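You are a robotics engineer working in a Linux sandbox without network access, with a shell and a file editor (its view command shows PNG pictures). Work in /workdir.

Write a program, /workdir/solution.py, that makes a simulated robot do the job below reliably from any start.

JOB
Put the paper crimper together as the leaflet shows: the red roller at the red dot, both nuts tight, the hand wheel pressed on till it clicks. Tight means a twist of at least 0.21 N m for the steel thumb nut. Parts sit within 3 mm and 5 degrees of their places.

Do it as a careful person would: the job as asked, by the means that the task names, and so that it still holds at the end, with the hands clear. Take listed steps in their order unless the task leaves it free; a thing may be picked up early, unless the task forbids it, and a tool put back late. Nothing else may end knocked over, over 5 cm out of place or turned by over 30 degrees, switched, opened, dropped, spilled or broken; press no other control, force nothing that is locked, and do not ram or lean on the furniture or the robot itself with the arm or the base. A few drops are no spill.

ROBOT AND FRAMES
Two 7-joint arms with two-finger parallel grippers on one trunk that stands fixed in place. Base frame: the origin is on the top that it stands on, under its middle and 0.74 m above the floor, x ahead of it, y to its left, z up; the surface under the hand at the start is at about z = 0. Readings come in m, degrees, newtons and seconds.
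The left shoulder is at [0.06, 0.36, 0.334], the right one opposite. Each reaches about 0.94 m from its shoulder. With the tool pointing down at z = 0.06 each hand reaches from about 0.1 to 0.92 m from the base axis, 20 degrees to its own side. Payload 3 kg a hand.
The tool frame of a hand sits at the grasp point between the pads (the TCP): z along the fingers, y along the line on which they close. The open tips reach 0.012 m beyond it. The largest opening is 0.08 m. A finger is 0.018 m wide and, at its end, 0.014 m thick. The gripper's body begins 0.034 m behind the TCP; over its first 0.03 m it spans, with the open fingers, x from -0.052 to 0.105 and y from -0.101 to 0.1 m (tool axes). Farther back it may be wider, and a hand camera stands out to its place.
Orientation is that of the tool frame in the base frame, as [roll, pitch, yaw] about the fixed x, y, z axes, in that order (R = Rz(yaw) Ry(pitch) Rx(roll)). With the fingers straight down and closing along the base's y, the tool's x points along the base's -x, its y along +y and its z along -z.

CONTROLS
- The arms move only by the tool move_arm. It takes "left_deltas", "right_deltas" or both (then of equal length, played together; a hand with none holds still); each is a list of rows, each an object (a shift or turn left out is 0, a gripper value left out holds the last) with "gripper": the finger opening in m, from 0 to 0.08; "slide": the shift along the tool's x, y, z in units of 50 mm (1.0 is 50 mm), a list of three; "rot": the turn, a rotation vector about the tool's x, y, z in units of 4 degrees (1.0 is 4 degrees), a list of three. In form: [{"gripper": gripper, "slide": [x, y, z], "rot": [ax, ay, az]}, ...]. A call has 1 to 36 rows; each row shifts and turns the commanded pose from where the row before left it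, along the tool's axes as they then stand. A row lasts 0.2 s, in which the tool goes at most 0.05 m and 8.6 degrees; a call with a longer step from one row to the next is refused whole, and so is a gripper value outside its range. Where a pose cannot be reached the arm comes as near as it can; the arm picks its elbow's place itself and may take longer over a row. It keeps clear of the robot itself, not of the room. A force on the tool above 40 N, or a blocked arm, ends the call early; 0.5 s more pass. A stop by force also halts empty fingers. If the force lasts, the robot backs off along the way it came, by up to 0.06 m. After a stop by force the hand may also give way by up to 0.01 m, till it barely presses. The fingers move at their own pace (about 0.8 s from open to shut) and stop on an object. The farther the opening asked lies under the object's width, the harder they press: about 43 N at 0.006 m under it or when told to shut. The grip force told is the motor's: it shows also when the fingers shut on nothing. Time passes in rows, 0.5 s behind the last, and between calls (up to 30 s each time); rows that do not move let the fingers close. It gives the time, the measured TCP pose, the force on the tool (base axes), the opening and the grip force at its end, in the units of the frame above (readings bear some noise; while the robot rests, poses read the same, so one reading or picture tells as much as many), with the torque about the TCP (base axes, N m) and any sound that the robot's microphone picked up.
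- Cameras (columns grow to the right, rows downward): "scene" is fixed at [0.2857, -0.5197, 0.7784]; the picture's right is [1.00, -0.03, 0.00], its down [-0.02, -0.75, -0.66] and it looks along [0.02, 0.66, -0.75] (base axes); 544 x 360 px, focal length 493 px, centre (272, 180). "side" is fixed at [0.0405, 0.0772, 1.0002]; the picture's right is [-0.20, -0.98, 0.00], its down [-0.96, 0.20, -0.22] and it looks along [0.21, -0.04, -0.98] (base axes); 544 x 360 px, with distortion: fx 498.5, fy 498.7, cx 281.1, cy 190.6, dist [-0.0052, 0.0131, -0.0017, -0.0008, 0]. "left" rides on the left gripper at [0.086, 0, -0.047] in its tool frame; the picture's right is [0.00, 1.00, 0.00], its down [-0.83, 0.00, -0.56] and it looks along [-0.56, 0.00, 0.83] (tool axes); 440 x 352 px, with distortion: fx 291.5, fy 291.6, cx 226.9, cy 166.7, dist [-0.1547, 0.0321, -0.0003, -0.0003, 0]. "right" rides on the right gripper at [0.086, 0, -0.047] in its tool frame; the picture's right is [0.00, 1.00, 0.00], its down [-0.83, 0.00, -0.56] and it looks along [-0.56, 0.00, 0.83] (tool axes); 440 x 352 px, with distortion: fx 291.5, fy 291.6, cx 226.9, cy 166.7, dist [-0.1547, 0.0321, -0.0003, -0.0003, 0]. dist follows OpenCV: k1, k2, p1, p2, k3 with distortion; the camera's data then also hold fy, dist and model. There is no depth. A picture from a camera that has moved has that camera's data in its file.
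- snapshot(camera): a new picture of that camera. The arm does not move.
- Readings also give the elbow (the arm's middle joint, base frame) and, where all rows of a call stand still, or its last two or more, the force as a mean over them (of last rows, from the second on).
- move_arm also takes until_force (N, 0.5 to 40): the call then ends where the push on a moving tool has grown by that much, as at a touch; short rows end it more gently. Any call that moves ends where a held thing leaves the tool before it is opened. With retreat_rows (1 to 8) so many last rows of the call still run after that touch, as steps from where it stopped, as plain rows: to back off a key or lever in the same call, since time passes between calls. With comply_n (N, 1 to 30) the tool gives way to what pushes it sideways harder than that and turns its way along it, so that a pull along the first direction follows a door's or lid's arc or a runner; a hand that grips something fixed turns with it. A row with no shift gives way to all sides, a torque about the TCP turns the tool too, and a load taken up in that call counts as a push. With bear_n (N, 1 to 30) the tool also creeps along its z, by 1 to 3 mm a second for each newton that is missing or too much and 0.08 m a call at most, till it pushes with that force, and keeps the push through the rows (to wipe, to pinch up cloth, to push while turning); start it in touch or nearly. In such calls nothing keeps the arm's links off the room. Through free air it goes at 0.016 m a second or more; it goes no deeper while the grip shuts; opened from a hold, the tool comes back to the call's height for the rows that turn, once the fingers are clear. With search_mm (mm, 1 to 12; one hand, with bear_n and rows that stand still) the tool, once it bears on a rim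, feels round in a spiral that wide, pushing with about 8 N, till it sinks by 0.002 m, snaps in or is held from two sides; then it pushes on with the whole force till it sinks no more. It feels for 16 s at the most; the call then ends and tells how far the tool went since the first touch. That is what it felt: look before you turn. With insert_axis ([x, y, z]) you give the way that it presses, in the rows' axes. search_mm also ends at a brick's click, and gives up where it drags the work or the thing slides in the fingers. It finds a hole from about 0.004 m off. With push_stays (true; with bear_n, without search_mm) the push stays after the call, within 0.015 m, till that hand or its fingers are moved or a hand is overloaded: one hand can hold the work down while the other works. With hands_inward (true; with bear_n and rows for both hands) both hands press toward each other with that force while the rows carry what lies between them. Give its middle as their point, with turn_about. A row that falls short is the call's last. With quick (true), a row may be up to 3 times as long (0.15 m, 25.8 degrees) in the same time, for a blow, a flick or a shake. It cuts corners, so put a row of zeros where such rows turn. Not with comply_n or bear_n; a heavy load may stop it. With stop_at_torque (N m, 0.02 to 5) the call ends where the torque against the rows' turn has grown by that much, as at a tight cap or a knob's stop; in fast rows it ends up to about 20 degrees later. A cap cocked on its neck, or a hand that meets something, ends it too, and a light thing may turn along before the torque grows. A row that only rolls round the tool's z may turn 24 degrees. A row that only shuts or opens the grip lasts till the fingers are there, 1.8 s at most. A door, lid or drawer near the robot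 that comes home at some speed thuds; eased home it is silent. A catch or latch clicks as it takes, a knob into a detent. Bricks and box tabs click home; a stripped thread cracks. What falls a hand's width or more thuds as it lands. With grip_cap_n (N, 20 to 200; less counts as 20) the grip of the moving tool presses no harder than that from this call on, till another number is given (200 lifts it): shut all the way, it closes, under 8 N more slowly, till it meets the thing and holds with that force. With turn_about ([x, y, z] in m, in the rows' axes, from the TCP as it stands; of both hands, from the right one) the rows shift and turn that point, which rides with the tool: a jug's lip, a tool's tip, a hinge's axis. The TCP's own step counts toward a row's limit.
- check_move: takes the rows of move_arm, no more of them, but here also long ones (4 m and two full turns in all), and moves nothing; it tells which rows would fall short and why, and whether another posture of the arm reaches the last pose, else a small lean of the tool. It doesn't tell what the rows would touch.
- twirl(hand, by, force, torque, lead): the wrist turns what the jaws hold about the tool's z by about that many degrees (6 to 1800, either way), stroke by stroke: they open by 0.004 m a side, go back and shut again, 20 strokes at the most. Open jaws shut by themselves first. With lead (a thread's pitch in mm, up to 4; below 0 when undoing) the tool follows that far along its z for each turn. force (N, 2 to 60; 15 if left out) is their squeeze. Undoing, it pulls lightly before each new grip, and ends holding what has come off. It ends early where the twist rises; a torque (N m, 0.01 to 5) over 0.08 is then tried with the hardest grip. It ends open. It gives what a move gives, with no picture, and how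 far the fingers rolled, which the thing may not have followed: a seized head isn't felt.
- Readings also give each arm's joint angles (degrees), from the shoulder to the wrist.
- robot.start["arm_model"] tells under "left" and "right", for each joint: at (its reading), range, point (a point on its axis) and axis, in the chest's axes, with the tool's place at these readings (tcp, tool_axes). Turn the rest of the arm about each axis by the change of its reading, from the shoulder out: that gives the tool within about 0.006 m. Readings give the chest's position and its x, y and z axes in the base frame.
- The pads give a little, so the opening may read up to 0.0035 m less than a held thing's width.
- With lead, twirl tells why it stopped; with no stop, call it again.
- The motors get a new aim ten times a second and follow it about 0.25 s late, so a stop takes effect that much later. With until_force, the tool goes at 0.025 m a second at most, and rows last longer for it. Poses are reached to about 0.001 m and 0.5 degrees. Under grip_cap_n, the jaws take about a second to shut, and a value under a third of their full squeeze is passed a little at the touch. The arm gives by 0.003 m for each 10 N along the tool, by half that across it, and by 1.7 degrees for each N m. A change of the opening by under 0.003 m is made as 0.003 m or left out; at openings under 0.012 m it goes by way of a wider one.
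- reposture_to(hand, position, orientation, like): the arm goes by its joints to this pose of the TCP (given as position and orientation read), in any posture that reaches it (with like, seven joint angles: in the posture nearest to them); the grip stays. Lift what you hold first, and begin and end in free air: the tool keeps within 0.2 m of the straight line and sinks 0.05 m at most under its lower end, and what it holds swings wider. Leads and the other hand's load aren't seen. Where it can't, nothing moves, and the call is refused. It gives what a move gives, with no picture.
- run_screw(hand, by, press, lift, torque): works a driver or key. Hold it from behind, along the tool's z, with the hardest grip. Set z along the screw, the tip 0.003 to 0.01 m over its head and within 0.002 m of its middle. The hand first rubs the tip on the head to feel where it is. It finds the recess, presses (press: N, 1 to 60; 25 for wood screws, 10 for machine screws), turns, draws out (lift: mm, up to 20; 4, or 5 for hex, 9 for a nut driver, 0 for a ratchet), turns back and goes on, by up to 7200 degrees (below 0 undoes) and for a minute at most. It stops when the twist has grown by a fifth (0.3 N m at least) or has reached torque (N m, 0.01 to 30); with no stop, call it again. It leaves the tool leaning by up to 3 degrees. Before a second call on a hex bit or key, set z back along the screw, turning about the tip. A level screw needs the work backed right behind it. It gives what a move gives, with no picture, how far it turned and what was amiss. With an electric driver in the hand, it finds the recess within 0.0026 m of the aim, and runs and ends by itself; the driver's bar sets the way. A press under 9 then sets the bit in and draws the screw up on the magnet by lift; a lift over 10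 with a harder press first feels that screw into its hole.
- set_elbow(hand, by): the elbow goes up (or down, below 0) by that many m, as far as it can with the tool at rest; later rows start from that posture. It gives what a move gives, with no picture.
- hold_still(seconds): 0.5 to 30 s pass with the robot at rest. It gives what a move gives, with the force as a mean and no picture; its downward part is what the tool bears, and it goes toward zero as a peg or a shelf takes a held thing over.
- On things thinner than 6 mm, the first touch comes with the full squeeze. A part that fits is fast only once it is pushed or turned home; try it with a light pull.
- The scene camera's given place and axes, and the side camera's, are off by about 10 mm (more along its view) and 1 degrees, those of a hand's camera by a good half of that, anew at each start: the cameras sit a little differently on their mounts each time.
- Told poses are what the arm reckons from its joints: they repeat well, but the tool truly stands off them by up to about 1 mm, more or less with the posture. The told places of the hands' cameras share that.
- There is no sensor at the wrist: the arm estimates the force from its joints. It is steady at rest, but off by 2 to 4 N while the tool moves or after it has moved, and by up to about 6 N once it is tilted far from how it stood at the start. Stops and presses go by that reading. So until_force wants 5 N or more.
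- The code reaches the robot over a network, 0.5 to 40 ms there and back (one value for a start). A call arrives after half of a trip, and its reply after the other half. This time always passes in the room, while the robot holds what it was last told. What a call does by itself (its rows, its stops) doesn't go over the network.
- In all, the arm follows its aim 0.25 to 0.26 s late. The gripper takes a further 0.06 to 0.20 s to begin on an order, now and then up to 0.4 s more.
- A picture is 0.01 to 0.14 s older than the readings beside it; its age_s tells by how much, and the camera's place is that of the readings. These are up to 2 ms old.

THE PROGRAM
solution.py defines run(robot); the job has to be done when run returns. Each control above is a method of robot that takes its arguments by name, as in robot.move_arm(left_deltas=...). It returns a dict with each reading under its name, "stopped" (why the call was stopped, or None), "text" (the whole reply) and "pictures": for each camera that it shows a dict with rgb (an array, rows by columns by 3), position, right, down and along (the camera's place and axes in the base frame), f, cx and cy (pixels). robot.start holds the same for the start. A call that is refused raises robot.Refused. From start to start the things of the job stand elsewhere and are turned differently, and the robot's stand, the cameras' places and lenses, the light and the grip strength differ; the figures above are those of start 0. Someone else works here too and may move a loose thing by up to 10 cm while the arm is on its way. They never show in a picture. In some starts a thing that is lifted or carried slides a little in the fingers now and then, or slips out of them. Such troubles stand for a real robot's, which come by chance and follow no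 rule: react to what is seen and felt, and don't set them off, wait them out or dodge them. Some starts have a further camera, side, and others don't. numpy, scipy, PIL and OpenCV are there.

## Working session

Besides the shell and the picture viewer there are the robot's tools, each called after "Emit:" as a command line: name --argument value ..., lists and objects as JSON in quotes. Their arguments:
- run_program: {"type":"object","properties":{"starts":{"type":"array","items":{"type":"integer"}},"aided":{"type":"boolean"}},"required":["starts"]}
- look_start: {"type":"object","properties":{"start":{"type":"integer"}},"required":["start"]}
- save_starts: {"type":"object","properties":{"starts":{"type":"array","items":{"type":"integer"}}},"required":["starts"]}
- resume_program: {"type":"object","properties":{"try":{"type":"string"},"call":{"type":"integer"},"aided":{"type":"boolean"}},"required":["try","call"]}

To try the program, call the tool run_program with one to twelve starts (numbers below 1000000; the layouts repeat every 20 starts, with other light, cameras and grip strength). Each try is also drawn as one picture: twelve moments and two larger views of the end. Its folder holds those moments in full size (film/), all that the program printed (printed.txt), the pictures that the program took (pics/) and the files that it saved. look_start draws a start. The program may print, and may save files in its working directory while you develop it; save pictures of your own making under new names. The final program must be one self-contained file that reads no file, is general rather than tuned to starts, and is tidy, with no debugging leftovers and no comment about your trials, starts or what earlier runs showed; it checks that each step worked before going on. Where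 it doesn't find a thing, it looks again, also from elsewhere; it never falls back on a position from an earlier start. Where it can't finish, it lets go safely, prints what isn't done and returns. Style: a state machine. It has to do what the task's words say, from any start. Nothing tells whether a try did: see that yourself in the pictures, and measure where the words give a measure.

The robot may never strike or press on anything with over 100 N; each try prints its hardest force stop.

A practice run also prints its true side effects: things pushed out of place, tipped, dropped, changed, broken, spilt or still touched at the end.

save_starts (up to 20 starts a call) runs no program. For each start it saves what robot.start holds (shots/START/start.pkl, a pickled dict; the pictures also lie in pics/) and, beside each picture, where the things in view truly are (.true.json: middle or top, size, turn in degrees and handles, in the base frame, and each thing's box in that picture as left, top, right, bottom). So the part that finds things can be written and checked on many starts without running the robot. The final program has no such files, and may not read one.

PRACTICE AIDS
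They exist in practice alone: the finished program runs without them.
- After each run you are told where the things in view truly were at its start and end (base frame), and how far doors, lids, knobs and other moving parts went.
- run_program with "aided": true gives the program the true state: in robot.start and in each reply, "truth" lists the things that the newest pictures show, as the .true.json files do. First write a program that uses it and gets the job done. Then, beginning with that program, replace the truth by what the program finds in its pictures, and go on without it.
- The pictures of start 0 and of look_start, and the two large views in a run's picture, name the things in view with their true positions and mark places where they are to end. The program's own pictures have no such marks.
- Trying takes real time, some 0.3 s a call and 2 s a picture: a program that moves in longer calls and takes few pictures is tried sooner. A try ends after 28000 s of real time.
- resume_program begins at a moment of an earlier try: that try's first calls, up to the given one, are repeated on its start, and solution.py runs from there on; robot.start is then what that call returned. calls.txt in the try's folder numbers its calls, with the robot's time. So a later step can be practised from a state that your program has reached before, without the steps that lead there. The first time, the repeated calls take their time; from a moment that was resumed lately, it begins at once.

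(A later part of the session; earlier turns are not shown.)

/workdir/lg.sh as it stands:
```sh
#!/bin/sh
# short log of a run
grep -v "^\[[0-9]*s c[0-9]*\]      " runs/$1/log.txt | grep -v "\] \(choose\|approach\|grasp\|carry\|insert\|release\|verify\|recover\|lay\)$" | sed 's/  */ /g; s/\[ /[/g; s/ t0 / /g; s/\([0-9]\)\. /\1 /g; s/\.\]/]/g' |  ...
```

```bash
cd /workdir && ls runs/047_start95 runs/047_start95/film | head -40; cat rl.py; cat dry2.py
```

```text
runs/047_start95:
calls.txt
film
film.png
log.txt
pics
printed.txt
solution.py
states.pkl
views.pkl

runs/047_start95/film:
00_0s.png
01_37s.png
02_106s.png
03_161s.png
04_229s.png
05_352s.png
06_524s.png
07_725s.png
08_1053s.png
09_1233s.png
10_1441s.png
11_1663s.png
from k import *
import pickle,glob,time
np.set_printoptions(precision=1,suppress=True,linewidth=200)
SHAPES={s.name:s for s in (BASE,PLATE,BLOCK,LEAFLET,BUSH,NUT,WHEEL,SLEEVE,DRIVE,IDLER,PEG)}
TN={BUSH:'brass bush',NUT:'steel thumb nut',WHEEL:'hand wheel',SLEEVE:'spacer sleeve',DRIVE:'drive roller',IDLER:'idle roller',PLATE:'bearing plate',BLOCK:'parts block'}
def rdir(r): return sorted(glob.glob(f'/workdir/runs/{r}*'))[0]
def desc(t): return f"{t.shape.name}{t.pose.p*1e3} t{t.tilt:.0f} s{t.score:.2f}"
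def views(r):
    raw=pickle.load(open(rdir(r)+'/views.pkl','rb')); M={}
    for x in raw[::-1]:
        if x['hand'] not in M: m=M[x['hand']]=Mount(); m.correct(x['err']); m.grey=x['grey']
    for h,m in M.items():
        if m.grey is None:
            st=pickle.load(open(rdir(r)+'/states.pkl','rb'))[-1]['mounts'][h]; m.correct(st[0]); m.grey=st[1]
    out=[]
    for x in raw:
        v=View(x['pic'],M[x['hand']],Pose(x['p'],x['R']),x['w']); v.tag,v.n,v.truth,v.hand=x['tag'],x['n'],x['truth'],x['hand']
        v.things=[Thing(SHAPES[n],Pose(p,R),f) for n,p,R,f in x['things']]
        v.held=x['held'] and Thing(SHAPES[x['held'][0]],v.tool@Pose(*x['held'][1:])); out.append(v)
    return out
def true_of(t,truth):
    c=[x for x in (truth or []) if x['name']==TN.get(t.shape)]
    return min(c,key=lambda x:np.linalg.norm(x['centre']-t.pose.p)) if c else None
class R_: Refused=KeyError
def job(i=0):
    r=R_(); r.start=pickle.load(open(f'/workdir/shots/{i}/start.pkl','rb')); return Job(r)
def state(r,n):
    st=[s for s in pickle.load(open(rdir(r)+'/states.pkl','rb')) if s['n']==n][0]; j=job()
    b=j.bench; b.things=[Thing(SHAPES[n],Pose(p,R),f,s,i) for n,p,R,f,s,i in st['things']]; b.base=b.things[0]
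    b.clutter,b.walls,b.dot_seen=st['clutter'],st['walls'],st['dot']; j.arm=getattr(j,st['arm'])
    b.backdrop=Surroundings([t for t in b.things if t.shape is LEAFLET][0].skin,b.walls)
    for a in (j.left,j.right): a.failed=[Pose(*x) for x in st['failed'][a.name]]
    return j
def pdesc(e):
    if e is None: return 'NONE'
    p=e.plan; yp=lambda s:f"y{bearing(np.cross(Z,s.tool.R[:,1])*-1):.0f} p{math.degrees(math.asin(np.clip(-s.tool.R[2,0],-1,1))):.0f} c{s.cost:.1f}"
    return f"{p.arm.name[0]} {desc(p.thing)[:-6]} -> {e.seat and (e.seat.label,e.seat.x) or f'table{p.put.thing.p*1e3} t{angle_between(p.put.thing.axis,Z):.0f}'} cost {p.cost:.1f} | {yp(p.pick)} | {yp(p.put)}"
def topview(b,label=''):
    S=700; im=np.full((int(.78*S),int(1.0*S),3),235,np.uint8); px=lambda p:np.c_[(0.64-p[:,1])*S,(0.73-p[:,0])*S].astype(int)
    C={BUSH:(0,170,220),NUT:(130,130,130),WHEEL:(0,0,0),SLEEVE:(60,60,60),DRIVE:(0,0,220),IDLER:(200,150,100),PLATE:(0,200,0),BASE:(0,110,0),BLOCK:(110,160,200),LEAFLET:(220,200,200),PEG:(0,0,0)}
    for t in sorted(b.things,key=lambda t:t.top if t.shape is not BASE else .018):
        for part in t.shape.body: cv2.fillConvexPoly(im,cv2.convexHull(px(t.pose.place(part))),C[t.shape])
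        if t.shape.is_round and not upright(t): cv2.putText(im,'%.0f'%t.tilt,tuple(px(t.pose.p[None])[0]+[8,0]),0,.4,(255,0,0))
    for u in px(b.clutter): cv2.circle(im,tuple(u),2,(255,0,255),-1)
    cv2.circle(im,tuple(px(np.zeros((1,3)))[0]),int(.085*S),(0,0,0),1); x=int((.64-b.walls[1])*S); cv2.line(im,(x,0),(x,999),(0,0,0))
    cv2.putText(im,label,(10,20),0,.6,(0,0,0)); return im
from dry import *
for a in sys.argv[2:]:
    r,_,n=a.partition(':'); n=int(n) if n else pickle.load(open(rdir(r)+'/states.pkl','rb'))[0]['n']
    print('==',a,flush=True); dry(state(r,n),sys.argv[1]=='v')
```

```bash
cd /workdir && cat src/50_room* src/55_plan*
```

```text
# ---------------------------------------------------------------- keeping clear

HAND = MM * np.array([((-24, -103, -65), (24, 103, -34)), ((-33, -103, -110), (33, 103, -65)),
                      ((-25, -106, -145), (25, 100, -100)), ((-45, -45, -210), (45, 45, -100)),
                      ((-53, -17, -80), (-24, 17, -38)), ((20, -6, -100), (80, 6, -60)),
                      ((66, -14, -78), (108, 14, -40))], float)
HAND_CORNERS = np.vstack([box_corners(box) for box in HAND])
TIP_CORNERS = box_corners(finger_boxes(0.0)[0])
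STAND = np.array([(0, 0, 0.03, 0.075), (0, 0, 0.09, 0.085)] + [(0, 0, z, 0.03) for z in np.arange(0.18, 1.0, 0.04)])
OUTER_LINKS = 13
FAR = 20 * MM           # gaps are told up to this
VOXEL = 1.25 * MM


def box_gap(boxes, columns, radii=0.0):
    """The least distance between some boxes and some balls, whose middles are given as columns."""
    beyond = np.maximum(np.maximum(boxes[:, 0, :, None] - columns, columns - boxes[:, 1, :, None]), 0)
    return (np.sqrt((beyond * beyond).sum(1)) - radii).min(initial=1.0)


@cache
def hand_field():
    """The distances to the hand on a grid around it, with the grid's first corner."""
    low, high = HAND_CORNERS.min(0) - FAR - VOXEL, HAND_CORNERS.max(0) + FAR + 2 * VOXEL
    ticks = np.ix_(*(np.arange(a, b, VOXEL, np.float32) for a, b in zip(low, high)))
    squares = (sum(np.float32(tick - tick.clip(a, b)) ** 2 for tick, a, b in zip(ticks, *box)) for box in HAND)
    return np.sqrt(reduce(np.minimum, squares)), low


def ball_gap(balls, others):
    return (cdist(balls[:, :3], others[:, :3]) - balls[:, 3:] - others[:, 3]).min()


def hand_to_balls(tool, balls):
    return box_gap(HAND, tool.local(balls[:, :3]).T, balls[:, 3])


def shortfall(room, least, ample):
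    """A cost that is 0 with ample room, 3 with the least that will do, and endless below."""
    return math.inf if room < least else 3 * max(0.0, (ample - room) / (ample - least)) ** 2


def lowest(tool, load):
    """The height of the lowest point of a hand and its load."""
    return tool.place(np.vstack([HAND_CORNERS, TIP_CORNERS, load]))[:, 2].min()


def raised(tool, load, level):
    """The pose straight above tool at which hand and load are all above that level."""
    return tool.shifted(max(0.0, level - lowest(tool, load)) * Z)


class Surroundings:
    """All that an arm must keep clear of: the table, the walls, things and the rest of the robot.

    The backdrop is the part of it that never changes.
    """

    def __init__(self, points, walls, backdrop=None):
        self.points, self.walls = points, walls
        self.backdrop = backdrop or self
        self.patches, self.hints = {}, {}

    @cached_property
    def tree(self):
        return cKDTree(self.points, balanced_tree=False, compact_nodes=False)

    @cached_property
    def columns(self):
        return np.ascontiguousarray(self.points.T)

    def bounds_gap(self, points, radii=0.0):
        return min((points[:, 2] - radii).min(), ((self.walls - points[:, :2]).min(1) - radii).min())

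    def patch(self, place, reach, thinning=1):
        """As columns, the points within reach of a place, and some more."""
        key = (reach, thinning, *(round(value / 0.02) for value in place.tolist()))
        if key not in self.patches:
            points = self.points[::thinning]
            near = cdist([0.02 * np.array(key[2:])], points)[0] < reach + FAR + 0.018
            self.patches[key] = np.ascontiguousarray(points[near].T)
        return self.patches[key]

    def finger_gap(self, tool, opening):
        columns = self.patch(tool.p - 0.02 * tool.axis, round(opening / 2 + 0.04, 2))
        columns = tool.R.T @ columns - (tool.p @ tool.R)[:, None]
        return min(FAR, box_gap(finger_boxes(round(opening, 4)), columns.compress(abs(columns[0]) < 0.011 + FAR, 1)))

    def hand_gap(self, tool, thinning=1):
        distances, corner = hand_field()
        cells = tool.R.T / VOXEL @ self.patch(tool.p - 0.1 * tool.axis, 0.13, thinning)
        cells -= ((tool.p @ tool.R + corner) / VOXEL - 0.5)[:, None]
        gap = distances.take(np.ravel_multi_index(cells.astype(int), distances.shape, "clip")).min(initial=FAR)
        return gap if thinning > 1 else min(gap, self.bounds_gap(tool.place(HAND_CORNERS)))

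    def overhang(self, tool, boxes, margin):
        """Whether some boxes in a tool's frame would come within margin of anything as they rise straight up."""
        (x, y, z), up = self.columns, tool.R[2, :, None] + 1e-9
        for box in boxes + np.array([[-margin], [margin]]):
            middle, half = tool.place(box.mean(0)), np.abs(tool.R) @ (box[1] - box[0]) / 2
            over = (z > middle[2] - half[2]) & (abs(x - middle[0]) < half[0]) & (abs(y - middle[1]) < half[1])
            rises = (tool.local(self.points[over]).T - box[:, :, None]) / up
            if (rises.min(0).max(0, initial=5 * MM) < rises.max(0).min(0)).any():
                return True
        return False

    def load_gap(self, points):
        """The room around a thing that is carried."""
        return self.tree.query(points[::3], distance_upper_bound=0.05)[0].min(initial=1.0)

    def arm_gap(self, arm, q):
        """The room around an arm's links, and between that arm and the rest of the robot."""
        tool, balls = arm.chain.balls(q)
        links, own = balls[:OUTER_LINKS], balls[OUTER_LINKS:]
        twin = arm.twin.parked_balls
        to_robot = min(ball_gap(links, STAND), ball_gap(links, twin), hand_to_balls(tool, twin))
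        return min((self.tree.query(links[:, :3], distance_upper_bound=0.1)[0] - links[:, 3]).min(),
                   self.bounds_gap(links[:, :3], links[:, 3]), (to_robot - ROBOT_GAP) / 2,
                   ball_gap(links[:5], own), hand_to_balls(tool, own), hand_to_balls(tool, STAND) - 4 * MM)

    def posture(self, arm, tool, swivel, least=4 * MM):
        """The cost of a pose for an arm that has to rise from there, and its joint angles."""
        chain, q = arm.chain, arm.chain.posture(tool, swivel)
        if q is None or q[3] < STRETCHED or chain.room_to_limits(q) < 3:
            return math.inf, None
        rise = np.clip(TRAVEL_LEVEL + 2 * DRIVE.half - tool.p[2], 0.0, TRAVEL_LEVEL)
        shares = (0, 0.4, 0.7, 1) if q[3] > FOLDED else (0, 1)
        way = chain.follow(q, [tool.shifted(share * rise * Z) for share in shares], 1.5)
        if way is None:
            return math.inf, None
        strain = abs(swivel) / 150 + max(0, 60 - q[3]) / 40 + max(0, abs(q[6] - chain.middle[6]) - 100) / 80
        return (strain + shortfall(min(self.arm_gap(arm, step) for step in way), least, 30 * MM)
                + shortfall(min(map(chain.room_to_limits, way)), 1.5, 20)), q

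    def hint(self, arm, tool):
        """A hopeful guess of that cost and the best swivel, the same for all poses near this one."""
        key = (arm.name, *(round(value) for value in (tool.p / 0.025).tolist() + (tool.axis * 7).tolist()))
        hints = self.backdrop.hints
        if key not in hints:
            sample = Pose(0.025 * np.array(key[1:4]), swing(-Z, np.array(key[4:], float)) @ DOWN)
            hints[key] = (math.inf, 0)
            for swivel in SWIVELS:
                if abs(swivel) / 150 < hints[key][0]:
                    hints[key] = min(hints[key], (self.backdrop.posture(arm, sample, swivel, -8 * MM)[0], swivel))
        return hints[key]


# ---------------------------------------------------------------- choosing a grasp

# Where a round part may be held: the height and the radius of a band in mm, and a cost.
BANDS = {BUSH: [(3.5, 10.4, 0), (1, 10.4, 1)], NUT: [(3.5, 13.7, 0), (1, 13.7, 1)],
         WHEEL: [(7.5, 25.5, 0), (4, 25.5, 1)], SLEEVE: [(33, 8.8, 0), (23, 8.8, 0.5)],
         DRIVE: [(44, 4, 0), (19, 15, 1), (7, 15, 1.3)], IDLER: [(46, 4, 0), (26, 15, 1), (14, 15, 1.3)]}
# Where between the pads it may lie: how far toward the tips and how far across them in mm, and a cost.
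SPOTS = [(depth, aside, depth / 15 + abs(aside) / 4 + (depth > 9) * 0.5)
         for depth in (3, 6, 8.5, 10.5) for aside in (0, -3.5, 3.5)]
SLIGHT = 0.15           # a gain in cost that is not worth a search


@dataclass
class Hold:
    """A way to hold a thing: its pose in the tool frame, and those of its poses on the bench that look alike.

    The shutting fingers draw it to their middle by sway, and may then stand off its width by play.
    """

    pose: Pose
    width: float
    starts: "Goals"
    cost: float
    sway: float = 0.0
    play: float = 3 * MM


class Goals:
    """Poses that a thing may have, each given with a cost."""

    def __init__(self, pairs):
        self.poses = [pose for pose, _ in pairs]
        self.costs = np.array([cost for _, cost in pairs])
        self.heights = np.array([pose.p[2] for pose in self.poses])
        self.ups = np.array([pose.R[2] for pose in self.poses]).reshape(-1, 3)

    def candidates(self, hold, around, sway=0.0):
        """Those of the poses at which the hand stays off the table, cheapest first; a leaning hand costs."""
        grasp = hold.pose.shifted(sway * Y).inverse()
        room = self.heights + np.minimum((self.ups @ grasp.place(TIP_CORNERS).T).min(1) - 1.2 * MM,
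                                         (self.ups @ grasp.place(HAND_CORNERS).T).min(1) - 2.5 * MM)
        costs = self.costs + np.degrees(np.arccos(np.clip(-self.ups @ grasp.axis, -1, 1))) / 45
        return [Candidate(self.poses[i], grasp, hold.width + 2 * abs(sway), around, costs[i])
                for i in np.argsort(costs.round(3), kind="stable") if room[i] > 0]


@dataclass
class Candidate:
    """A thing's pose and the hand's pose in its frame. The room around them is worked out when asked for."""

    thing: Pose
    grasp: Pose
    width: float
    around: Surroundings
    cost: float

    @cached_property
    def tool(self):
        return self.thing @ self.grasp

    @cached_property
    def fingers(self):
        """The cost of opening the fingers here, and how far they are best opened."""
        options = []
        for cost, gap in ((0.0, 7 * MM), (0.4, 4 * MM), (1.2, 2 * MM)):
            opening = min(max(self.width + 2 * gap, 14 * MM), 0.08)
            room = self.around.finger_gap(self.tool, opening)
            options.append((cost + shortfall(room, 1.2 * MM, 5 * MM) / 2, opening))
            if options[-1][0] < 0.4:
                break
        return min(options)

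    @cached_property
    def crowding(self):
        """The cost of what is near the hand and its fingers."""
        if self.around.hand_gap(self.tool, thinning=13) < 2.5 * MM:
            return math.inf
        cost = shortfall(self.around.hand_gap(self.tool), 2.5 * MM, 14 * MM)
        return cost + self.fingers[0] if cost < math.inf else cost

    @cached_property
    def open_above(self):
        return not (self.around.overhang(self.tool, finger_boxes(round(self.fingers[1], 4)), 0.8 * MM)
                    or self.around.overhang(self.tool, HAND, 1.6 * MM))


@dataclass
class Stance:
    """An arm with a thing in a certain pose: how far its hand opens there, its joint angles and their cost."""

    thing: Pose
    tool: Pose
    opening: float
    q: np.ndarray
    cost: float


@dataclass
class Plan:
    """How one arm takes a thing and where it puts it."""

    thing: Thing
    arm: Arm
    hold: Hold
    pick: Stance
    put: Stance
    cost: float


def upright(thing):
    return thing.tilt < 3


def around_the_axis(place, tilt=0.0, step=10, cost=0.0):
    """The poses at a place that lean by tilt, toward all sides, each with that cost."""
    return [(Pose(place, about(Z, yaw) @ about(Y, tilt)), cost) for yaw in range(0, 360, step)]


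def plate_holds(thing):
    """The ways to hold the plate across its width, with the fingertips just over its underside."""
    starts = Goals([(Pose(thing.pose.p, thing.pose.R @ about(Z, yaw)), 0.0) for yaw in (0, 180)])
    holds = []
    for along, pitch in itertools.product(range(-65, 66, 13), range(-40, 25, 5)):
        R = tool_axes(0, pitch)
        height = 1.5 * MM - thing.shape.half - (TIP_CORNERS @ R[2]).min()
        holds.append(Hold(Pose(np.array([along * MM, 0, height]), R).inverse(), 2 * thing.shape.boxes[0, 1, 1],
                          starts, abs(along) / 40 + abs(pitch) / 30))
    return holds


def round_holds(thing):
    """The ways to hold a round part square to its axis."""
    shape, pose = thing.shape, thing.pose
    if abs(pose.axis[2]) > 0.998:
        tilt = round(thing.tilt / 180) * 180
        leans = [(tilt, Goals(around_the_axis(pose.p, tilt)))]
    else:
        ends = [pose.axis, -pose.axis] if shape in (SLEEVE, IDLER) and thing.tilt > 60 else [pose.axis]
        leans = [(side * angle_between(axis, Z), bearing(side * axis)) for axis in ends for side in (1, -1)]
        leans = [(lean, Goals([(Pose(pose.p, about(Z, yaw) @ about(Y, lean)), 0.0)])) for lean, yaw in leans]
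    holds = []
    for pitch, (lean, starts) in itertools.product(range(-64, 33, 8 if upright(thing) else 4), leans):
        R = tool_axes(0, pitch).T @ about(Y, lean)
        holds += [Hold(Pose((depth * Z + aside * X - height * R[:, 2]) * MM, R), 2 * radius * MM, starts, extra + cost)
                  for (height, radius, extra), (depth, aside, cost) in itertools.product(BANDS[shape], SPOTS)
                  if radius > 5 or abs(wrap(lean + pitch)) < 20]
    return holds


def square_holds(thing):
    """The ways to hold a thing so that its pose in the hand is known."""
    return round_holds(thing) if thing.shape.is_round else plate_holds(thing)


def straight_holds(thing):
    """The square holds that have the thing's axis on the tool's."""
    return [hold for hold in square_holds(thing) if hold.pose.axis[2] < -0.999 and abs(hold.pose.p[0]) < MM]


def rough_holds(thing):
    """The ways to get hold of a thing that is hemmed in; it may shift as the fingers shut."""
    shape, holds = thing.shape, []
    start = Pose(thing.pose.p, about(Z, bearing(thing.pose.axis)) @ about(Y, thing.tilt))
    starts = Goals([(start, 0.0)])
    if shape in (DRIVE, IDLER) and abs(thing.tilt - 90) < 10:
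        _, _, bottom, top, _ = shape.rounds[1]
        for pitch, side in itertools.product(range(-30, 21, 10), (90, -90)):
            R = tool_axes(bearing(start.axis) + side, pitch).T @ start.R
            holds.append(Hold(Pose(18 * MM * Z - (bottom + top) / 2 * R[:, 2], R), top - bottom, starts, 1.0))
    if shape.is_small and abs(start.axis[2]) < 0.998:
        for pitch, yaw in itertools.product(range(-40, 21, 10), range(0, 360, 10)):
            R = tool_axes(yaw, pitch).T @ start.R
            across = shape.skin @ R[1]
            middle = (across.max() + across.min()) / 2
            holds += [Hold(Pose((depth * Z + aside * X) * MM - middle * Y, R), np.ptp(across), starts, cost,
                           play=9 * MM) for depth, aside, cost in SPOTS]
    elif not (shape.is_round and upright(thing)):
        holds += [replace(hold, cost=hold.cost + 1, sway=side * min(0.02, 0.035 - hold.width / 2))
                  for hold in square_holds(thing) if hold.cost < 2 for side in (1, -1)]
    return holds


def best_stance(arm, candidates, limit=math.inf):
    """The cheapest of the candidates that the arm reaches and can rise from, if it costs under limit."""
    best = None
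    for option in candidates:
        if option.cost >= limit:
            break
        cost = option.cost + option.crowding
        if cost >= limit:
            continue
        guess, swivel = option.around.hint(arm, option.tool)
        if cost + guess >= limit or arm.shuns(option.tool) or not option.open_above:
            continue
        effort, q = option.around.posture(arm, option.tool, swivel)
        if cost + effort < limit:
            best, limit = Stance(option.thing, option.tool, option.fingers[1], q, cost + effort), cost + effort - SLIGHT
    return best


def plan_move(thing, holds, goals, arms, around, limit=DEAR, enough=0.0):
    """The best plan to take a thing and bring it to one of the goals, or None; arms maps each arm to a cost.

    With goals None, only the taking is planned. The search ends with the first plan that is good enough.
    """
    options = []
    for hold in holds if goals is None or goals.poses else ():
        picks = hold.starts.candidates(hold, around, hold.sway) if hold.cost < limit else []
        puts = goals.candidates(hold, around) if goals and picks else []
        if picks and (puts or not goals):
            options.append((hold.cost + picks[0].cost + (puts[0].cost if goals else 0.0), hold, picks, puts))
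    best = None
    for least, hold, picks, puts in sorted(options, key=lambda option: option[0]):
        if least >= limit or best and limit < least + enough:
            break
        if box_gap(HAND, hold.pose.place(thing.shape.skin).T) < 3 * MM:
            continue
        if hold.sway:
            picks = [pick for pick in picks if around.load_gap(thing.skin - hold.sway * pick.tool.R[:, 1]) > 2 * MM]
        for arm, extra in arms.items():
            pick = best_stance(arm, picks, limit - extra - hold.cost - (puts[0].cost if goals else 0.0))
            if pick is None:
                continue
            cost = hold.cost + extra + pick.cost
            put = best_stance(arm, puts, limit - cost)
            if put or not goals:
                best = Plan(thing, arm, hold, pick, put, cost + (put.cost if put else 0.0))
                limit = best.cost - SLIGHT
    return best
```

View /workdir/runs/047_start95/film/11_1663s.png

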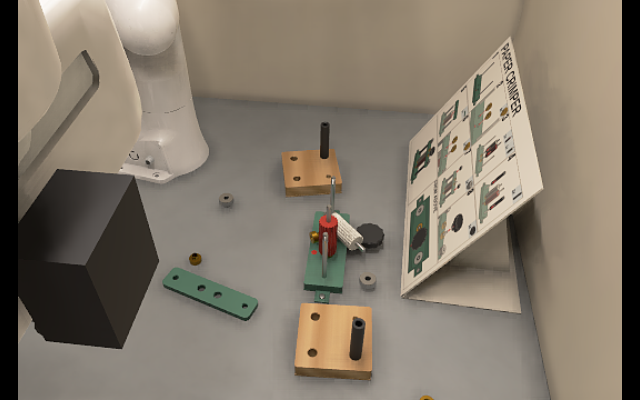

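```bash
cd /workdir && ./lg.sh 047_start64 420 | grep -v "seating 0.[3-9]\|over seat\|true seat\| err \|sag" | tail -32
```

```text
[1868s c638] walls [753.2 533 ] dot True base [407.7 75.4 9 ] 90.1 nut[317.7 7 9 ] s0.66; nut[327.8 367.4 9 ] s0.58; hand wheel[486.4 48.1 13.5] s0.43; sleeve[370.7 540.3 5.7] t89 s0.25; sleeve[610.4 297.7 8.8] t90 s0.24; bush[254.6 115.3 8 ] s0.76; bush[540.3 -214.2 8 ] s0.74
[1889s c638] PLAN 21s right bush[254.6 115.3 8 ] s0.76 -> table[225 40 8] cost 1.0 hold [0 0 6.5] | yaw-0 pit-0 o35 c0.4 | yaw-0 pit-0 o35 c0.5
[1914s c658] inspect
[1925s c676] walls [753.2 533 ] dot True base [407.7 75.4 9 ] 90.1 nut[317.7 7 9 ] s0.66; nut[327.8 367.4 9 ] s0.58; hand wheel[486.4 48.1 13.5] s0.43; sleeve[370.7 540.3 5.7] t89 s0.25; sleeve[610.4 297.7 8.8] t90 s0.24; bush[540.3 -214.2 8 ] s0.74; bush[224.1 39.9 8 ] s0.76
[1953s c676] PLAN 28s right bush[540.3 -214.2 8 ] s0.74 -> table[495 -110 8] cost 1.3 hold [0 0 6.5] | yaw50 pit-0 o35 c0.5 | yaw-0 pit-0 o35 c0.6
[1976s c696] inspect
[1987s c714] walls [753.2 533 ] dot True base [407.7 75.4 9 ] 90.1 nut[317.7 7 9 ] s0.66; nut[327.8 367.4 9 ] s0.58; hand wheel[486.4 48.1 13.5] s0.43; sleeve[370.7 540.3 5.7] t89 s0.25; sleeve[610.4 297.7 8.8] t90 s0.24; bush[224.1 39.9 8 ] s0.76; bush[494.9 -109.5 8 ] s0.76
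[2011s c714] PLAN 24s right bush[224.1 39.9 8 ] s0.76 -> table[255 115 8] cost 0.9 hold [0 0 6.5] | yaw-0 pit-0 o35 c0.2 | yaw-0 pit-0 o35 c0.5
[2035s c734] inspect
[2049s c752] walls [753.2 533 ] dot True base [407.7 75.4 9 ] 90.1 nut[317.7 7 9 ] s0.66; nut[327.8 367.4 9 ] s0.58; hand wheel[486.4 48.1 13.5] s0.43; sleeve[370.7 540.3 5.7] t89 s0.25; sleeve[610.4 297.7 8.8] t90 s0.24; bush[494.9 -109.5 8 ] s0.76; bush[255 115 8] s0.75
[2070s c752] PLAN 21s right bush[494.9 -109.5 8 ] s0.76 -> table[540 -215 8] cost 0.2 hold [0 0 6.5] | yaw-0 pit-0 o35 c0.0 | yaw45 pit-0 o35 c0.0
[2085s c767] SETBACK the right arm was stopped on its way (stopped (right hand): the held thing left the tool; the commanded pose is now the measured one)
[2085s c767] survey
[2097s c787] seating 0.18 idle roller[407.7 90.9 62 ] s1.00 8
[2134s c801] seating 0.21 idle roller[407.7 90.9 62 ] s1.00 12
[2159s c801] walls [753.2 533 ] dot True base [407.7 75.4 9 ] 90.1 nut[317.9 7 9 ] s0.66; nut[328.1 367.5 9 ] s0.58; hand wheel[486.4 47.8 13.5] s0.43; bush[255.2 115.2 8 ] s0.75; bush[519.2 -159.8 8 ] s0.61; sleeve[670.9 294.1 23.2] t113 s0.31; sleeve[674.7 275.2 8.8] t90 s0.24
[2178s c801] PLAN 19s right bush[255.2 115.2 8 ] s0.75 -> table[225 40 8] cost 2.5 hold [0 0 6.5] | yaw-0 pit-0 o35 c0.4 | yaw-0 pit-0 o35 c0.5
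[2203s c821] inspect
[2215s c839] walls [753.2 533 ] dot True base [407.7 75.4 9 ] 90.1 nut[317.9 7 9 ] s0.66; nut[328.1 367.5 9 ] s0.58; hand wheel[486.4 47.8 13.5] s0.43; bush[519.2 -159.8 8 ] s0.61; sleeve[670.9 294.1 23.2] t113 s0.31; sleeve[674.7 275.2 8.8] t90 s0.24; bush[225.2 40.3 8 ] s0.77
[2245s c839] PLAN 30s right bush[519.2 -159.8 8 ] s0.61 -> table[540 -215 8] cost 0.2 hold [0 0 6.5] | yaw20 pit-0 o35 c0.0 | yaw45 pit-0 o35 c0.0
[2268s c859] inspect
[2279s c877] walls [753.2 533 ] dot True base [407.7 75.4 9 ] 90.1 nut[317.9 7 9 ] s0.66; nut[328.1 367.5 9 ] s0.58; hand wheel[486.4 47.8 13.5] s0.43; sleeve[670.9 294.1 23.2] t113 s0.31; sleeve[674.7 275.2 8.8] t90 s0.24; bush[225.2 40.3 8 ] s0.77; bush[540.2 -214.6 8 ] s0.76
[2305s c877] PLAN 26s right bush[225.2 40.3 8 ] s0.77 -> table[255 115 8] cost 0.9 hold [0 0 6.5] | yaw-0 pit-0 o35 c0.2 | yaw-0 pit-0 o35 c0.5
[2327s c897] inspect
[2339s c915] walls [753.2 533 ] dot True base [407.7 75.4 9 ] 90.1 nut[317.9 7 9 ] s0.66; nut[328.1 367.5 9 ] s0.58; hand wheel[486.4 47.8 13.5] s0.43; sleeve[670.9 294.1 23.2] t113 s0.31; sleeve[674.7 275.2 8.8] t90 s0.24; bush[540.2 -214.6 8 ] s0.76; bush[255 115.4 8 ] s0.75
[2361s c915] PLAN 21s right bush[540.2 -214.6 8 ] s0.76 -> table[495 -110 8] cost 1.4 hold [0 0 6.5] | yaw50 pit-0 o35 c0.5 | yaw-0 pit-0 o35 c0.8
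[2387s c935] inspect
[2397s c953] walls [753.2 533 ] dot True base [407.7 75.4 9 ] 90.1 nut[317.9 7 9 ] s0.66; nut[328.1 367.5 9 ] s0.58; hand wheel[486.4 47.8 13.5] s0.43; sleeve[670.9 294.1 23.2] t113 s0.31; sleeve[674.7 275.2 8.8] t90 s0.24; bush[255 115.4 8 ] s0.75; bush[495.2 -109.6 8 ] s0.76
[2413s c953] PLAN 16s right bush[255 115.4 8 ] s0.75 -> table[225 40 8] cost 1.0 hold [0 0 6.5] | yaw-0 pit-0 o35 c0.4 | yaw-0 pit-0 o35 c0.5
[2413s c953] give_up
[2413s c953] finish
[2418s c956] END cpu 812
```

```bash
cd /workdir && cat runs/047_start67/printed.txt | tail -30; grep -n "F \[" runs/047_start67/log.txt | grep -i "force\|blocked" | grep -v until_force | cut -c1-260
```

```text
lower bush: in place
lower bush: in place
carry: the red roller is not in the hand
carry: the red roller is not in the hand
red roller: in place
idle roller: in place
carry: the sleeve is not in the hand
sleeve: in place
lay: the left hand does not get down (stopped in row 5 (left hand): the held thing left the tool; the commanded pose is now the measured one)
grasp: the left hand does not get up (stopped in row 6 (left hand): the held thing left the tool; the commanded pose is now the measured one)
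sleeve: in place
plate: in place
upper bush: in place
carry: the left hand did not arrive (stopped in row 4 (left hand): the held thing left the tool; the commanded pose is now the measured one)
upper bush: in place
grasp: the left hand does not get up (stopped in row 6 (left hand): the held thing left the tool; the commanded pose is now the measured one)
thumb nut: in place
grasp: the left hand does not get up (stopped in row 7 (left hand): the held thing left the tool; the commanded pose is now the measured one)
thumb nut: in place
hand wheel: in place
The crimper is put together.
1082:[2394s c1098]      move_ r [407.9  59.1 149.5] w50.5 F [-0.8, -0.1, 4.5] {'search_mm': 4} row 2 (right hand): the force on the tool passed its limit at 40 N (the readings are from after the  
```

```bash
cd /workdir && ./lg.sh 047_start64 380 | grep -v "over seat\|true seat\| err \|sag\|] inspect" | grep -n "" | sed -n '1,200p' | grep -v "seating 0.[3-9]" | awk -F: '$1>30' | head -50 | cut -c1-330
```

```text
33:[868s c268] PLAN 1s right plate[254 230.9 5 ] s0.67 -> ('plate', 0) cost 2.2 hold [-13 0 8.5] | yaw119 pit-0 o54 c1.9 | yaw90 pit-0 o54 c0.0
34:[881s c285] DROPPED plate [408 62.9 174.9] 0.77
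35:[882s c287] SETBACK the plate is not in the hand
36:[883s c289] survey
37:[902s c309] seating 0.08 red roller[407.7 59.9 69 ] s1.00 8
38:[903s c309] seating 0.18 idle roller[407.7 90.9 62 ] s1.00 8
39:[903s c309] seating 0.15 sleeve[407.8 9.4 58 ] s0.76 8
40:[904s c309] seating 0.06 sleeve[407.6 141.4 58 ] s1.00 5
41:[1023s c323] seating 0.06 bush[407.7 59.9 19 ] s1.00 9
42:[1024s c323] seating 0.21 idle roller[407.7 90.9 62 ] s1.00 12
43:[1024s c323] seating 0.15 sleeve[407.8 9.4 58 ] s0.76 10
44:[1078s c323] walls [753.2 533 ] dot True base [407.7 75.4 9 ] 90.1 hand wheel[486.4 47.8 13.5] s0.56; nut[317.7 7 9 ] s0.66; nut[328.1 367.4 9 ] s0.58; bush[252.7 44.1 8 ] s0.75; bush[238.5 -50.3 8 ] s0.76; sleeve[674.2 293.7 24.6] t63 s0.34
45:[1168s c323] PLAN 90s left bush[252.7 44.1 8 ] s0.75 -> table[540 -215 8] cost 2.0 hold [0 0 6.5] | yaw-0 pit-0 o35 c0.8 | yaw-90 pit-0 o35 c1.1
46:[1178s c326] GONE hand wheel[486.4 47.8 13.5] s0.56 ([0.487, 0.048, 0.014], 0)
47:[1178s c326] SETBACK the hand wheel is no longer where it was
48:[1178s c326] survey
49:[1188s c338] seating 0.23 idle roller[407.7 90.9 62 ] s1.00 5
50:[1261s c359] seating 0.20 idle roller[407.7 90.9 62 ] s1.00 13
51:[1261s c359] seating 0.22 sleeve[407.8 9.4 58 ] s0.76 10
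52:[1298s c359] walls [753.2 533 ] dot True base [407.7 75.4 9 ] 90.1 nut[317.6 7 9 ] s0.66; nut[327.9 367.5 9 ] s0.58; bush[252.5 44 8 ] s0.75; bush[238.5 -50.3 8 ] s0.76; hand wheel[486.3 48.1 13.5] s0.43; sleeve[689.7 274.4 24.8] t68 s0.29
53:[1396s c359] PLAN 98s right bush[252.5 44 8 ] s0.75 -> table[255 115 8] cost 0.8 hold [0 0 6.5] | yaw-0 pit-0 o35 c0.1 | yaw-0 pit-0 o35 c0.5
54:[1434s c395] walls [753.2 533 ] dot True base [407.7 75.4 9 ] 90.1 nut[317.6 7 9 ] s0.66; nut[327.9 367.5 9 ] s0.58; bush[238.5 -50.3 8 ] s0.76; hand wheel[486.3 48.1 13.5] s0.43; sleeve[689.7 274.4 24.8] t68 s0.29; bush[255.3 115.5 8 ] s0.74
55:[1495s c395] PLAN 61s right bush[238.5 -50.3 8 ] s0.76 -> table[225 40 8] cost 1.7 hold [0 0 6.5] | yaw-0 pit-0 o35 c0.9 | yaw-0 pit-0 o35 c0.6
56:[1534s c433] walls [753.2 533 ] dot True base [407.7 75.4 9 ] 90.1 nut[317.6 7 9 ] s0.66; nut[327.9 367.5 9 ] s0.58; hand wheel[486.3 48.1 13.5] s0.43; sleeve[689.7 274.4 24.8] t68 s0.29; bush[255.3 115.5 8 ] s0.74; bush[224.9 41 8 ] s0.75
57:[1566s c433] PLAN 31s right bush[255.3 115.5 8 ] s0.74 -> table[540 -215 8] cost 1.6 hold [0 0 6.5] | yaw-0 pit-0 o35 c0.4 | yaw45 pit-0 o35 c1.1
58:[1604s c471] walls [753.2 533 ] dot True base [407.7 75.4 9 ] 90.1 nut[317.6 7 9 ] s0.66; nut[327.9 367.5 9 ] s0.58; hand wheel[486.3 48.1 13.5] s0.43; sleeve[689.7 274.4 24.8] t68 s0.29; bush[224.9 41 8 ] s0.75; bush[539.9 -214.8 8 ] s0.74
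59:[1630s c471] PLAN 26s right bush[224.9 41 8 ] s0.75 -> table[255 115 8] cost 0.9 hold [0 0 6.5] | yaw-0 pit-0 o35 c0.2 | yaw-0 pit-0 o35 c0.5
60:[1645s c485] DROPPED bush [225.4 41.6 154.9] 0.36
61:[1645s c487] SETBACK the bush is not in the hand
62:[1647s c489] survey
63:[1659s c509] seating 0.18 idle roller[407.7 90.9 62 ] s1.00 7
64:[1659s c509] seating 0.07 sleeve[407.8 9.4 58 ] s0.76 9
65:[1683s c523] seating 0.20 idle roller[407.7 90.9 62 ] s1.00 10
66:[1700s c523] walls [753.2 533 ] dot True base [407.7 75.4 9 ] 90.1 nut[317.7 7 9 ] s0.66; nut[327.8 367.4 9 ] s0.58; hand wheel[486.4 48.1 13.5] s0.43; bush[539.9 -214.8 8 ] s0.74; bush[225.2 41.6 8 ] s0.73; sleeve[370.7 540.3 5.7] t89 s0.25; sleeve[610.4 297.7 8.8] t90 s0.24
67:[1726s c523] PLAN 27s left bush[539.9 -214.8 8 ] s0.74 -> table[495 -110 8] cost 0.8 hold [0 0 6.5] | yaw-100 pit-0 o35 c0.0 | yaw-0 pit-0 o35 c0.6
68:[1759s c559] walls [753.2 533 ] dot True base [407.7 75.4 9 ] 90.1 nut[317.7 7 9 ] s0.66; nut[327.8 367.4 9 ] s0.58; hand wheel[486.4 48.1 13.5] s0.43; bush[225.2 41.6 8 ] s0.73; sleeve[370.7 540.3 5.7] t89 s0.25; sleeve[610.4 297.7 8.8] t90 s0.24; bush[494.3 -110.5 8 ] s0.66
69:[1780s c559] PLAN 21s right bush[225.2 41.6 8 ] s0.73 -> table[255 115 8] cost 2.4 hold [0 0 6.5] | yaw-0 pit-0 o35 c0.2 | yaw-0 pit-0 o35 c0.5
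70:[1817s c600] walls [753.2 533 ] dot True base [407.7 75.4 9 ] 90.1 nut[317.7 7 9 ] s0.66; nut[327.8 367.4 9 ] s0.58; hand wheel[486.4 48.1 13.5] s0.43; sleeve[370.7 540.3 5.7] t89 s0.25; sleeve[610.4 297.7 8.8] t90 s0.24; bush[494.3 -110.5 8 ] s0.66; bush[254.6 115.3 8 ] s0.76
71:[1834s c600] PLAN 17s right bush[494.3 -110.5 8 ] s0.66 -> table[540 -215 8] cost 0.2 hold [0 0 6.5] | yaw-0 pit-0 o35 c0.0 | yaw45 pit-0 o35 c0.0
72:[1868s c638] walls [753.2 533 ] dot True base [407.7 75.4 9 ] 90.1 nut[317.7 7 9 ] s0.66; nut[327.8 367.4 9 ] s0.58; hand wheel[486.4 48.1 13.5] s0.43; sleeve[370.7 540.3 5.7] t89 s0.25; sleeve[610.4 297.7 8.8] t90 s0.24; bush[254.6 115.3 8 ] s0.76; bush[540.3 -214.2 8 ] s0.74
73:[1889s c638] PLAN 21s right bush[254.6 115.3 8 ] s0.76 -> table[225 40 8] cost 1.0 hold [0 0 6.5] | yaw-0 pit-0 o35 c0.4 | yaw-0 pit-0 o35 c0.5
74:[1925s c676] walls [753.2 533 ] dot True base [407.7 75.4 9 ] 90.1 nut[317.7 7 9 ] s0.66; nut[327.8 367.4 9 ] s0.58; hand wheel[486.4 48.1 13.5] s0.43; sleeve[370.7 540.3 5.7] t89 s0.25; sleeve[610.4 297.7 8.8] t90 s0.24; bush[540.3 -214.2 8 ] s0.74; bush[224.1 39.9 8 ] s0.76
75:[1953s c676] PLAN 28s right bush[540.3 -214.2 8 ] s0.74 -> table[495 -110 8] cost 1.3 hold [0 0 6.5] | yaw50 pit-0 o35 c0.5 | yaw-0 pit-0 o35 c0.6
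76:[1987s c714] walls [753.2 533 ] dot True base [407.7 75.4 9 ] 90.1 nut[317.7 7 9 ] s0.66; nut[327.8 367.4 9 ] s0.58; hand wheel[486.4 48.1 13.5] s0.43; sleeve[370.7 540.3 5.7] t89 s0.25; sleeve[610.4 297.7 8.8] t90 s0.24; bush[224.1 39.9 8 ] s0.76; bush[494.9 -109.5 8 ] s0.76
77:[2011s c714] PLAN 24s right bush[224.1 39.9 8 ] s0.76 -> table[255 115 8] cost 0.9 hold [0 0 6.5] | yaw-0 pit-0 o35 c0.2 | yaw-0 pit-0 o35 c0.5
78:[2049s c752] walls [753.2 533 ] dot True base [407.7 75.4 9 ] 90.1 nut[317.7 7 9 ] s0.66; nut[327.8 367.4 9 ] s0.58; hand wheel[486.4 48.1 13.5] s0.43; sleeve[370.7 540.3 5.7] t89 s0.25; sleeve[610.4 297.7 8.8] t90 s0.24; bush[494.9 -109.5 8 ] s0.76; bush[255 115 8] s0.75
79:[2070s c752] PLAN 21s right bush[494.9 -109.5 8 ] s0.76 -> table[540 -215 8] cost 0.2 hold [0 0 6.5] | yaw-0 pit-0 o35 c0.0 | yaw45 pit-0 o35 c0.0
80:[2085s c767] SETBACK the right arm was stopped on its way (stopped (right hand): the held thing left the tool; the commanded pose is now the measured one)
81:[2085s c767] survey
82:[2097s c787] seating 0.18 idle roller[407.7 90.9 62 ] s1.00 8
```

```bash
cd /workdir && sed -n 1070,1105p runs/047_start67/log.txt | cut -c1-260
```

```text
[2371s c1086]      move_ r [488.9 138.6  41.8] w64.8 F [-0.2, 0.5, 2.3]    
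[2371s c1087]      move_ r [489.1 139.8  29.3] w64.8 F [-0.3, -1.8, 1.8] {'until_force': 10}   
[2372s c1088]      move_ r [489.1 139.8  29.3] w50.5 F [-0.4, -1.7, 1.6]    
[2373s c1089]      move_ r [488.9 139.7  53.4] w50.5 F [1.2, -1.0, -0.6] {'until_force': 15}   
[2373s c1089] carry
[2374s c1091]      move_ r [489.4 139.9 204.3] w50.5 F [0.0, -0.5, -0.4]    
[2381s c1092]      repos r [407.1  60.2 203.7] w50.5 F [0.3, -0.2, -0.2]    
[2381s c1092] insert
[2381s c1094]      move_ r [407.7  59.4 186.2] w50.5 F [1.0, -1.2, 1.4] {'until_force': 15}   
[2382s c1095]      move_ r [406.9  59.9 172.2] w50.5 F [-0.7, 0.3, 0.8]    
[2386s c1096]      move_ r [406.9  59.8 153.9] w50.5 F [0.6, -1.4, 1.4] {'until_force': 7} row 11 (right hand): the force on the tool changed by as much as was asked; the commanded pose now   
[2386s c1097]   sag 0.0 [ 0.7  0.2 -0.1]
[2394s c1098]      move_ r [407.9  59.1 149.5] w50.5 F [-0.8, -0.1, 4.5] {'search_mm': 4} row 2 (right hand): the force on the tool passed its limit at 40 N (the readings are from after the  
[2394s c1098]   over seat [ 0.8 -0.8 -0.4]
[2394s c1098] press
[2398s c1099]      move_ r [408.5  59.5 147.3] w50.5 F [1.1, -0.7, 2.3] {'until_force': 20} row 9 (right hand): the force on the tool changed by as much as was asked; the commanded pose now l snap 
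[2399s c1100]      move_ r [407.9  58.6 147.5] w64.5 F [0.0, -1.8, 1.0]    
[2400s c1101]      move_ r [408.   58.7 191.7] w64.5 F [0.5, 0.5, -0.8] {'until_force': 15}   
[2400s c1101] verify
[2400s c1102]   seating 0.45 hand wheel[407.4  59.9 132.9] t0 s0.50 1
[2400s c1102]   seating 0.45 hand wheel[407.4  59.9 132.9] t0 s1.00 1
[2400s c1102]   true seat [ 0.6 -0.9  0.1] 0
[2400s c1102] choose
[2400s c1102] finish
[2401s c1103]      repos r [ 496.1 -209.1  403.5] w64.5 F [-0.3, -0.2, -0.5]    
[2402s c1104]      repos r [ 339.7 -420.3  549.8] w64.5 F [-1.7, 0.2, 1.2]    
[2402s c1104] END cpu 429
```

```bash
cd /workdir && cat src/20_fit* | sed -n 60,150p; cat ed.py; grep -h "seating" runs/04[4-7]*/log.txt | grep " s1.00 [3-9]\| s1.00 1[0-9]" | awk '{print $5,$4}' | sed 's/\[.*[0-9] / /; s/\[//' | sort | awk '{a[$1]=a[$1]" "$NF} END{for(k in a) print k,a[k]}' | cut -c1-400
```

```text
    before, here, after = rise[:, :-2], rise[:, 1:-1], rise[:, 2:]
    appeal = (here >= before) * (here > after) * np.sqrt(here) * np.exp(-0.5 * (steps[2:-2] / reach) ** 2)
    best = np.arange(len(uv)), appeal.argmax(1)
    bend = np.maximum(2 * here[best] - before[best] - after[best], 1e-6)
    offsets = steps[2:-2][best[1]] + np.clip((after[best] - before[best]) / bend, -1, 1) / 4
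    trust = np.maximum(alignment(view, uv + offsets[:, None] * normals, normals), 0) * (appeal[best] > 0)
    return offsets, trust


def shifted_edges(view, uv, normals, reach):
    """As nearest_edges, but all edges are shifted together, which holds over many pixels."""
    shifts = np.mgrid[-reach:reach + 1, -reach:reach + 1].reshape(2, -1).T
    match = alignment(view, uv + shifts[:, None], normals)
    best = (match.mean(1) - 0.03 * (shifts ** 2).sum(1) / reach ** 2).argmax()
    return normals @ shifts[best], np.maximum(match[best], 0)


def blur(thing, view):
    """The thing's roughness in pixels."""
    return min(3.0, thing.shape.roughness * view.focal[0] / np.linalg.norm(view.eye.p - thing.pose.p))


def fit(things, ways, views, others=(), reaches=(3, 2, 1.5, 1, 1), mount=None):
    """Moves the things, each in its ways, till their edges match the pictures; with them a mount."""
    ends = np.cumsum([0] + [way.shape[1] for way in ways] + [6 if mount else 0])
    moved = np.zeros(ends[-1])
    if mount:
        moved[-6:] = mount.error / MOUNT_DOUBT
    for reach in reaches:
        normal, pull = np.eye(len(moved)), -moved.copy()
        for (i, thing), view in itertools.product(enumerate(things), views):
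            points, uv, normals, slopes = visible_edges(thing, view, others)
            if len(points) < 6:
                continue
            span = max(reach, blur(thing, view))
            offsets, trust = (shifted_edges if span > 3 else nearest_edges)(view, uv, normals, span)
            rate = np.einsum("nij,nj->ni", slopes, normals)
            J = np.zeros((len(points), len(moved)))
            J[:, ends[i]:ends[i + 1]] = np.hstack([rate, np.cross(points - thing.pose.p, rate)]) @ ways[i]
            if view.mount is mount:
                eye = view.eye
                J[:, -6:] = -np.hstack([rate @ eye.R, np.cross(points - eye.p, rate) @ eye.R]) * MOUNT_DOUBT
            weight = trust / (1 + (offsets / (0.7 * span)) ** 2)
            normal += J.T @ (J * weight[:, None])
            pull += J.T @ (weight * offsets)
        step = np.linalg.solve(normal, pull)
        moved += step
        for i, thing in enumerate(things):
            change = ways[i] @ step[ends[i]:ends[i + 1]]
            thing.pose = Pose(thing.pose.p + change[:3], turn(change[3:]) @ thing.pose.R)
        if mount:
            mount.correct(moved[-6:] * MOUNT_DOUBT)


def agreement(thing, views, others=()):
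    """From 0 to 1: the share of the thing's visible edges that the pictures bear out.

    For a small part it is a geometric mean over the edges' directions, so that no straight line passes for one.
    """
    total, count = 0.0, 10
    for view in views:
        _, uv, normals, _ = visible_edges(thing, view, others)
        if len(uv):
            span = max(1.0, blur(thing, view))
            offsets, trust = nearest_edges(view, uv, normals, span)
            support = trust * np.exp(-0.5 * (offsets / (0.8 * span)) ** 2)
            borne, whole = (abs(np.linalg.det(normals.T * weight @ normals)) for weight in (support, 1.0))
            total += len(uv) * math.sqrt(borne / (whole + 1e-6)) if thing.shape.is_small else support.sum()
            count += len(uv)
    return total / count


def best_shift(thing, shifts, views, others=()):
    """The shift among those given at which the edges match best, and how well they do."""
    total, count = np.zeros(len(shifts)), 10
    for view in views:
        _, uv, normals, slopes = visible_edges(thing, view, others)
        if len(uv):
            total += alignment(view, uv + np.tensordot(shifts, slopes, (1, 1)), normals).sum(1)
            count += len(uv)
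    return shifts[total.argmax()], total.max() / count


def lattice(*spans):
    """All sums of steps along some directions; each span is (direction, reach, step)."""
    lines = [np.arange(-round(reach / step), round(reach / step) + 1)[:, None] * step * direction
             for direction, reach, step in spans]
    return np.array([sum(parts) for parts in itertools.product(*lines)])
def sub(f,a,b,n=1):
    f='/workdir/src/'+[x for x in __import__('os').listdir('/workdir/src') if x.startswith(f)][0]
    s=open(f).read(); assert s.count(a)==n,(f,a,s.count(a)); open(f,'w').write(s.replace(a,b))
def between(f,a,b,new):
    f='/workdir/src/'+[x for x in __import__('os').listdir('/workdir/src') if x.startswith(f)][0]
    s=open(f).read(); assert s.count(a)==1,(f,a,s.count(a)); i=s.index(a); k=s.index(b,i+len(a)); open(f,'w').write(s[:i]+new+s[k:])
bush408.  0.51
nut  0.65 0.65
red  0.08 0.55 0.56 0.57 0.58
bush  0.06 0.12 0.13 0.58
idle  0.18 0.18 0.18 0.20 0.20 0.21 0.21 0.23 0.65
sleeve  0.06 0.76 0.76
```

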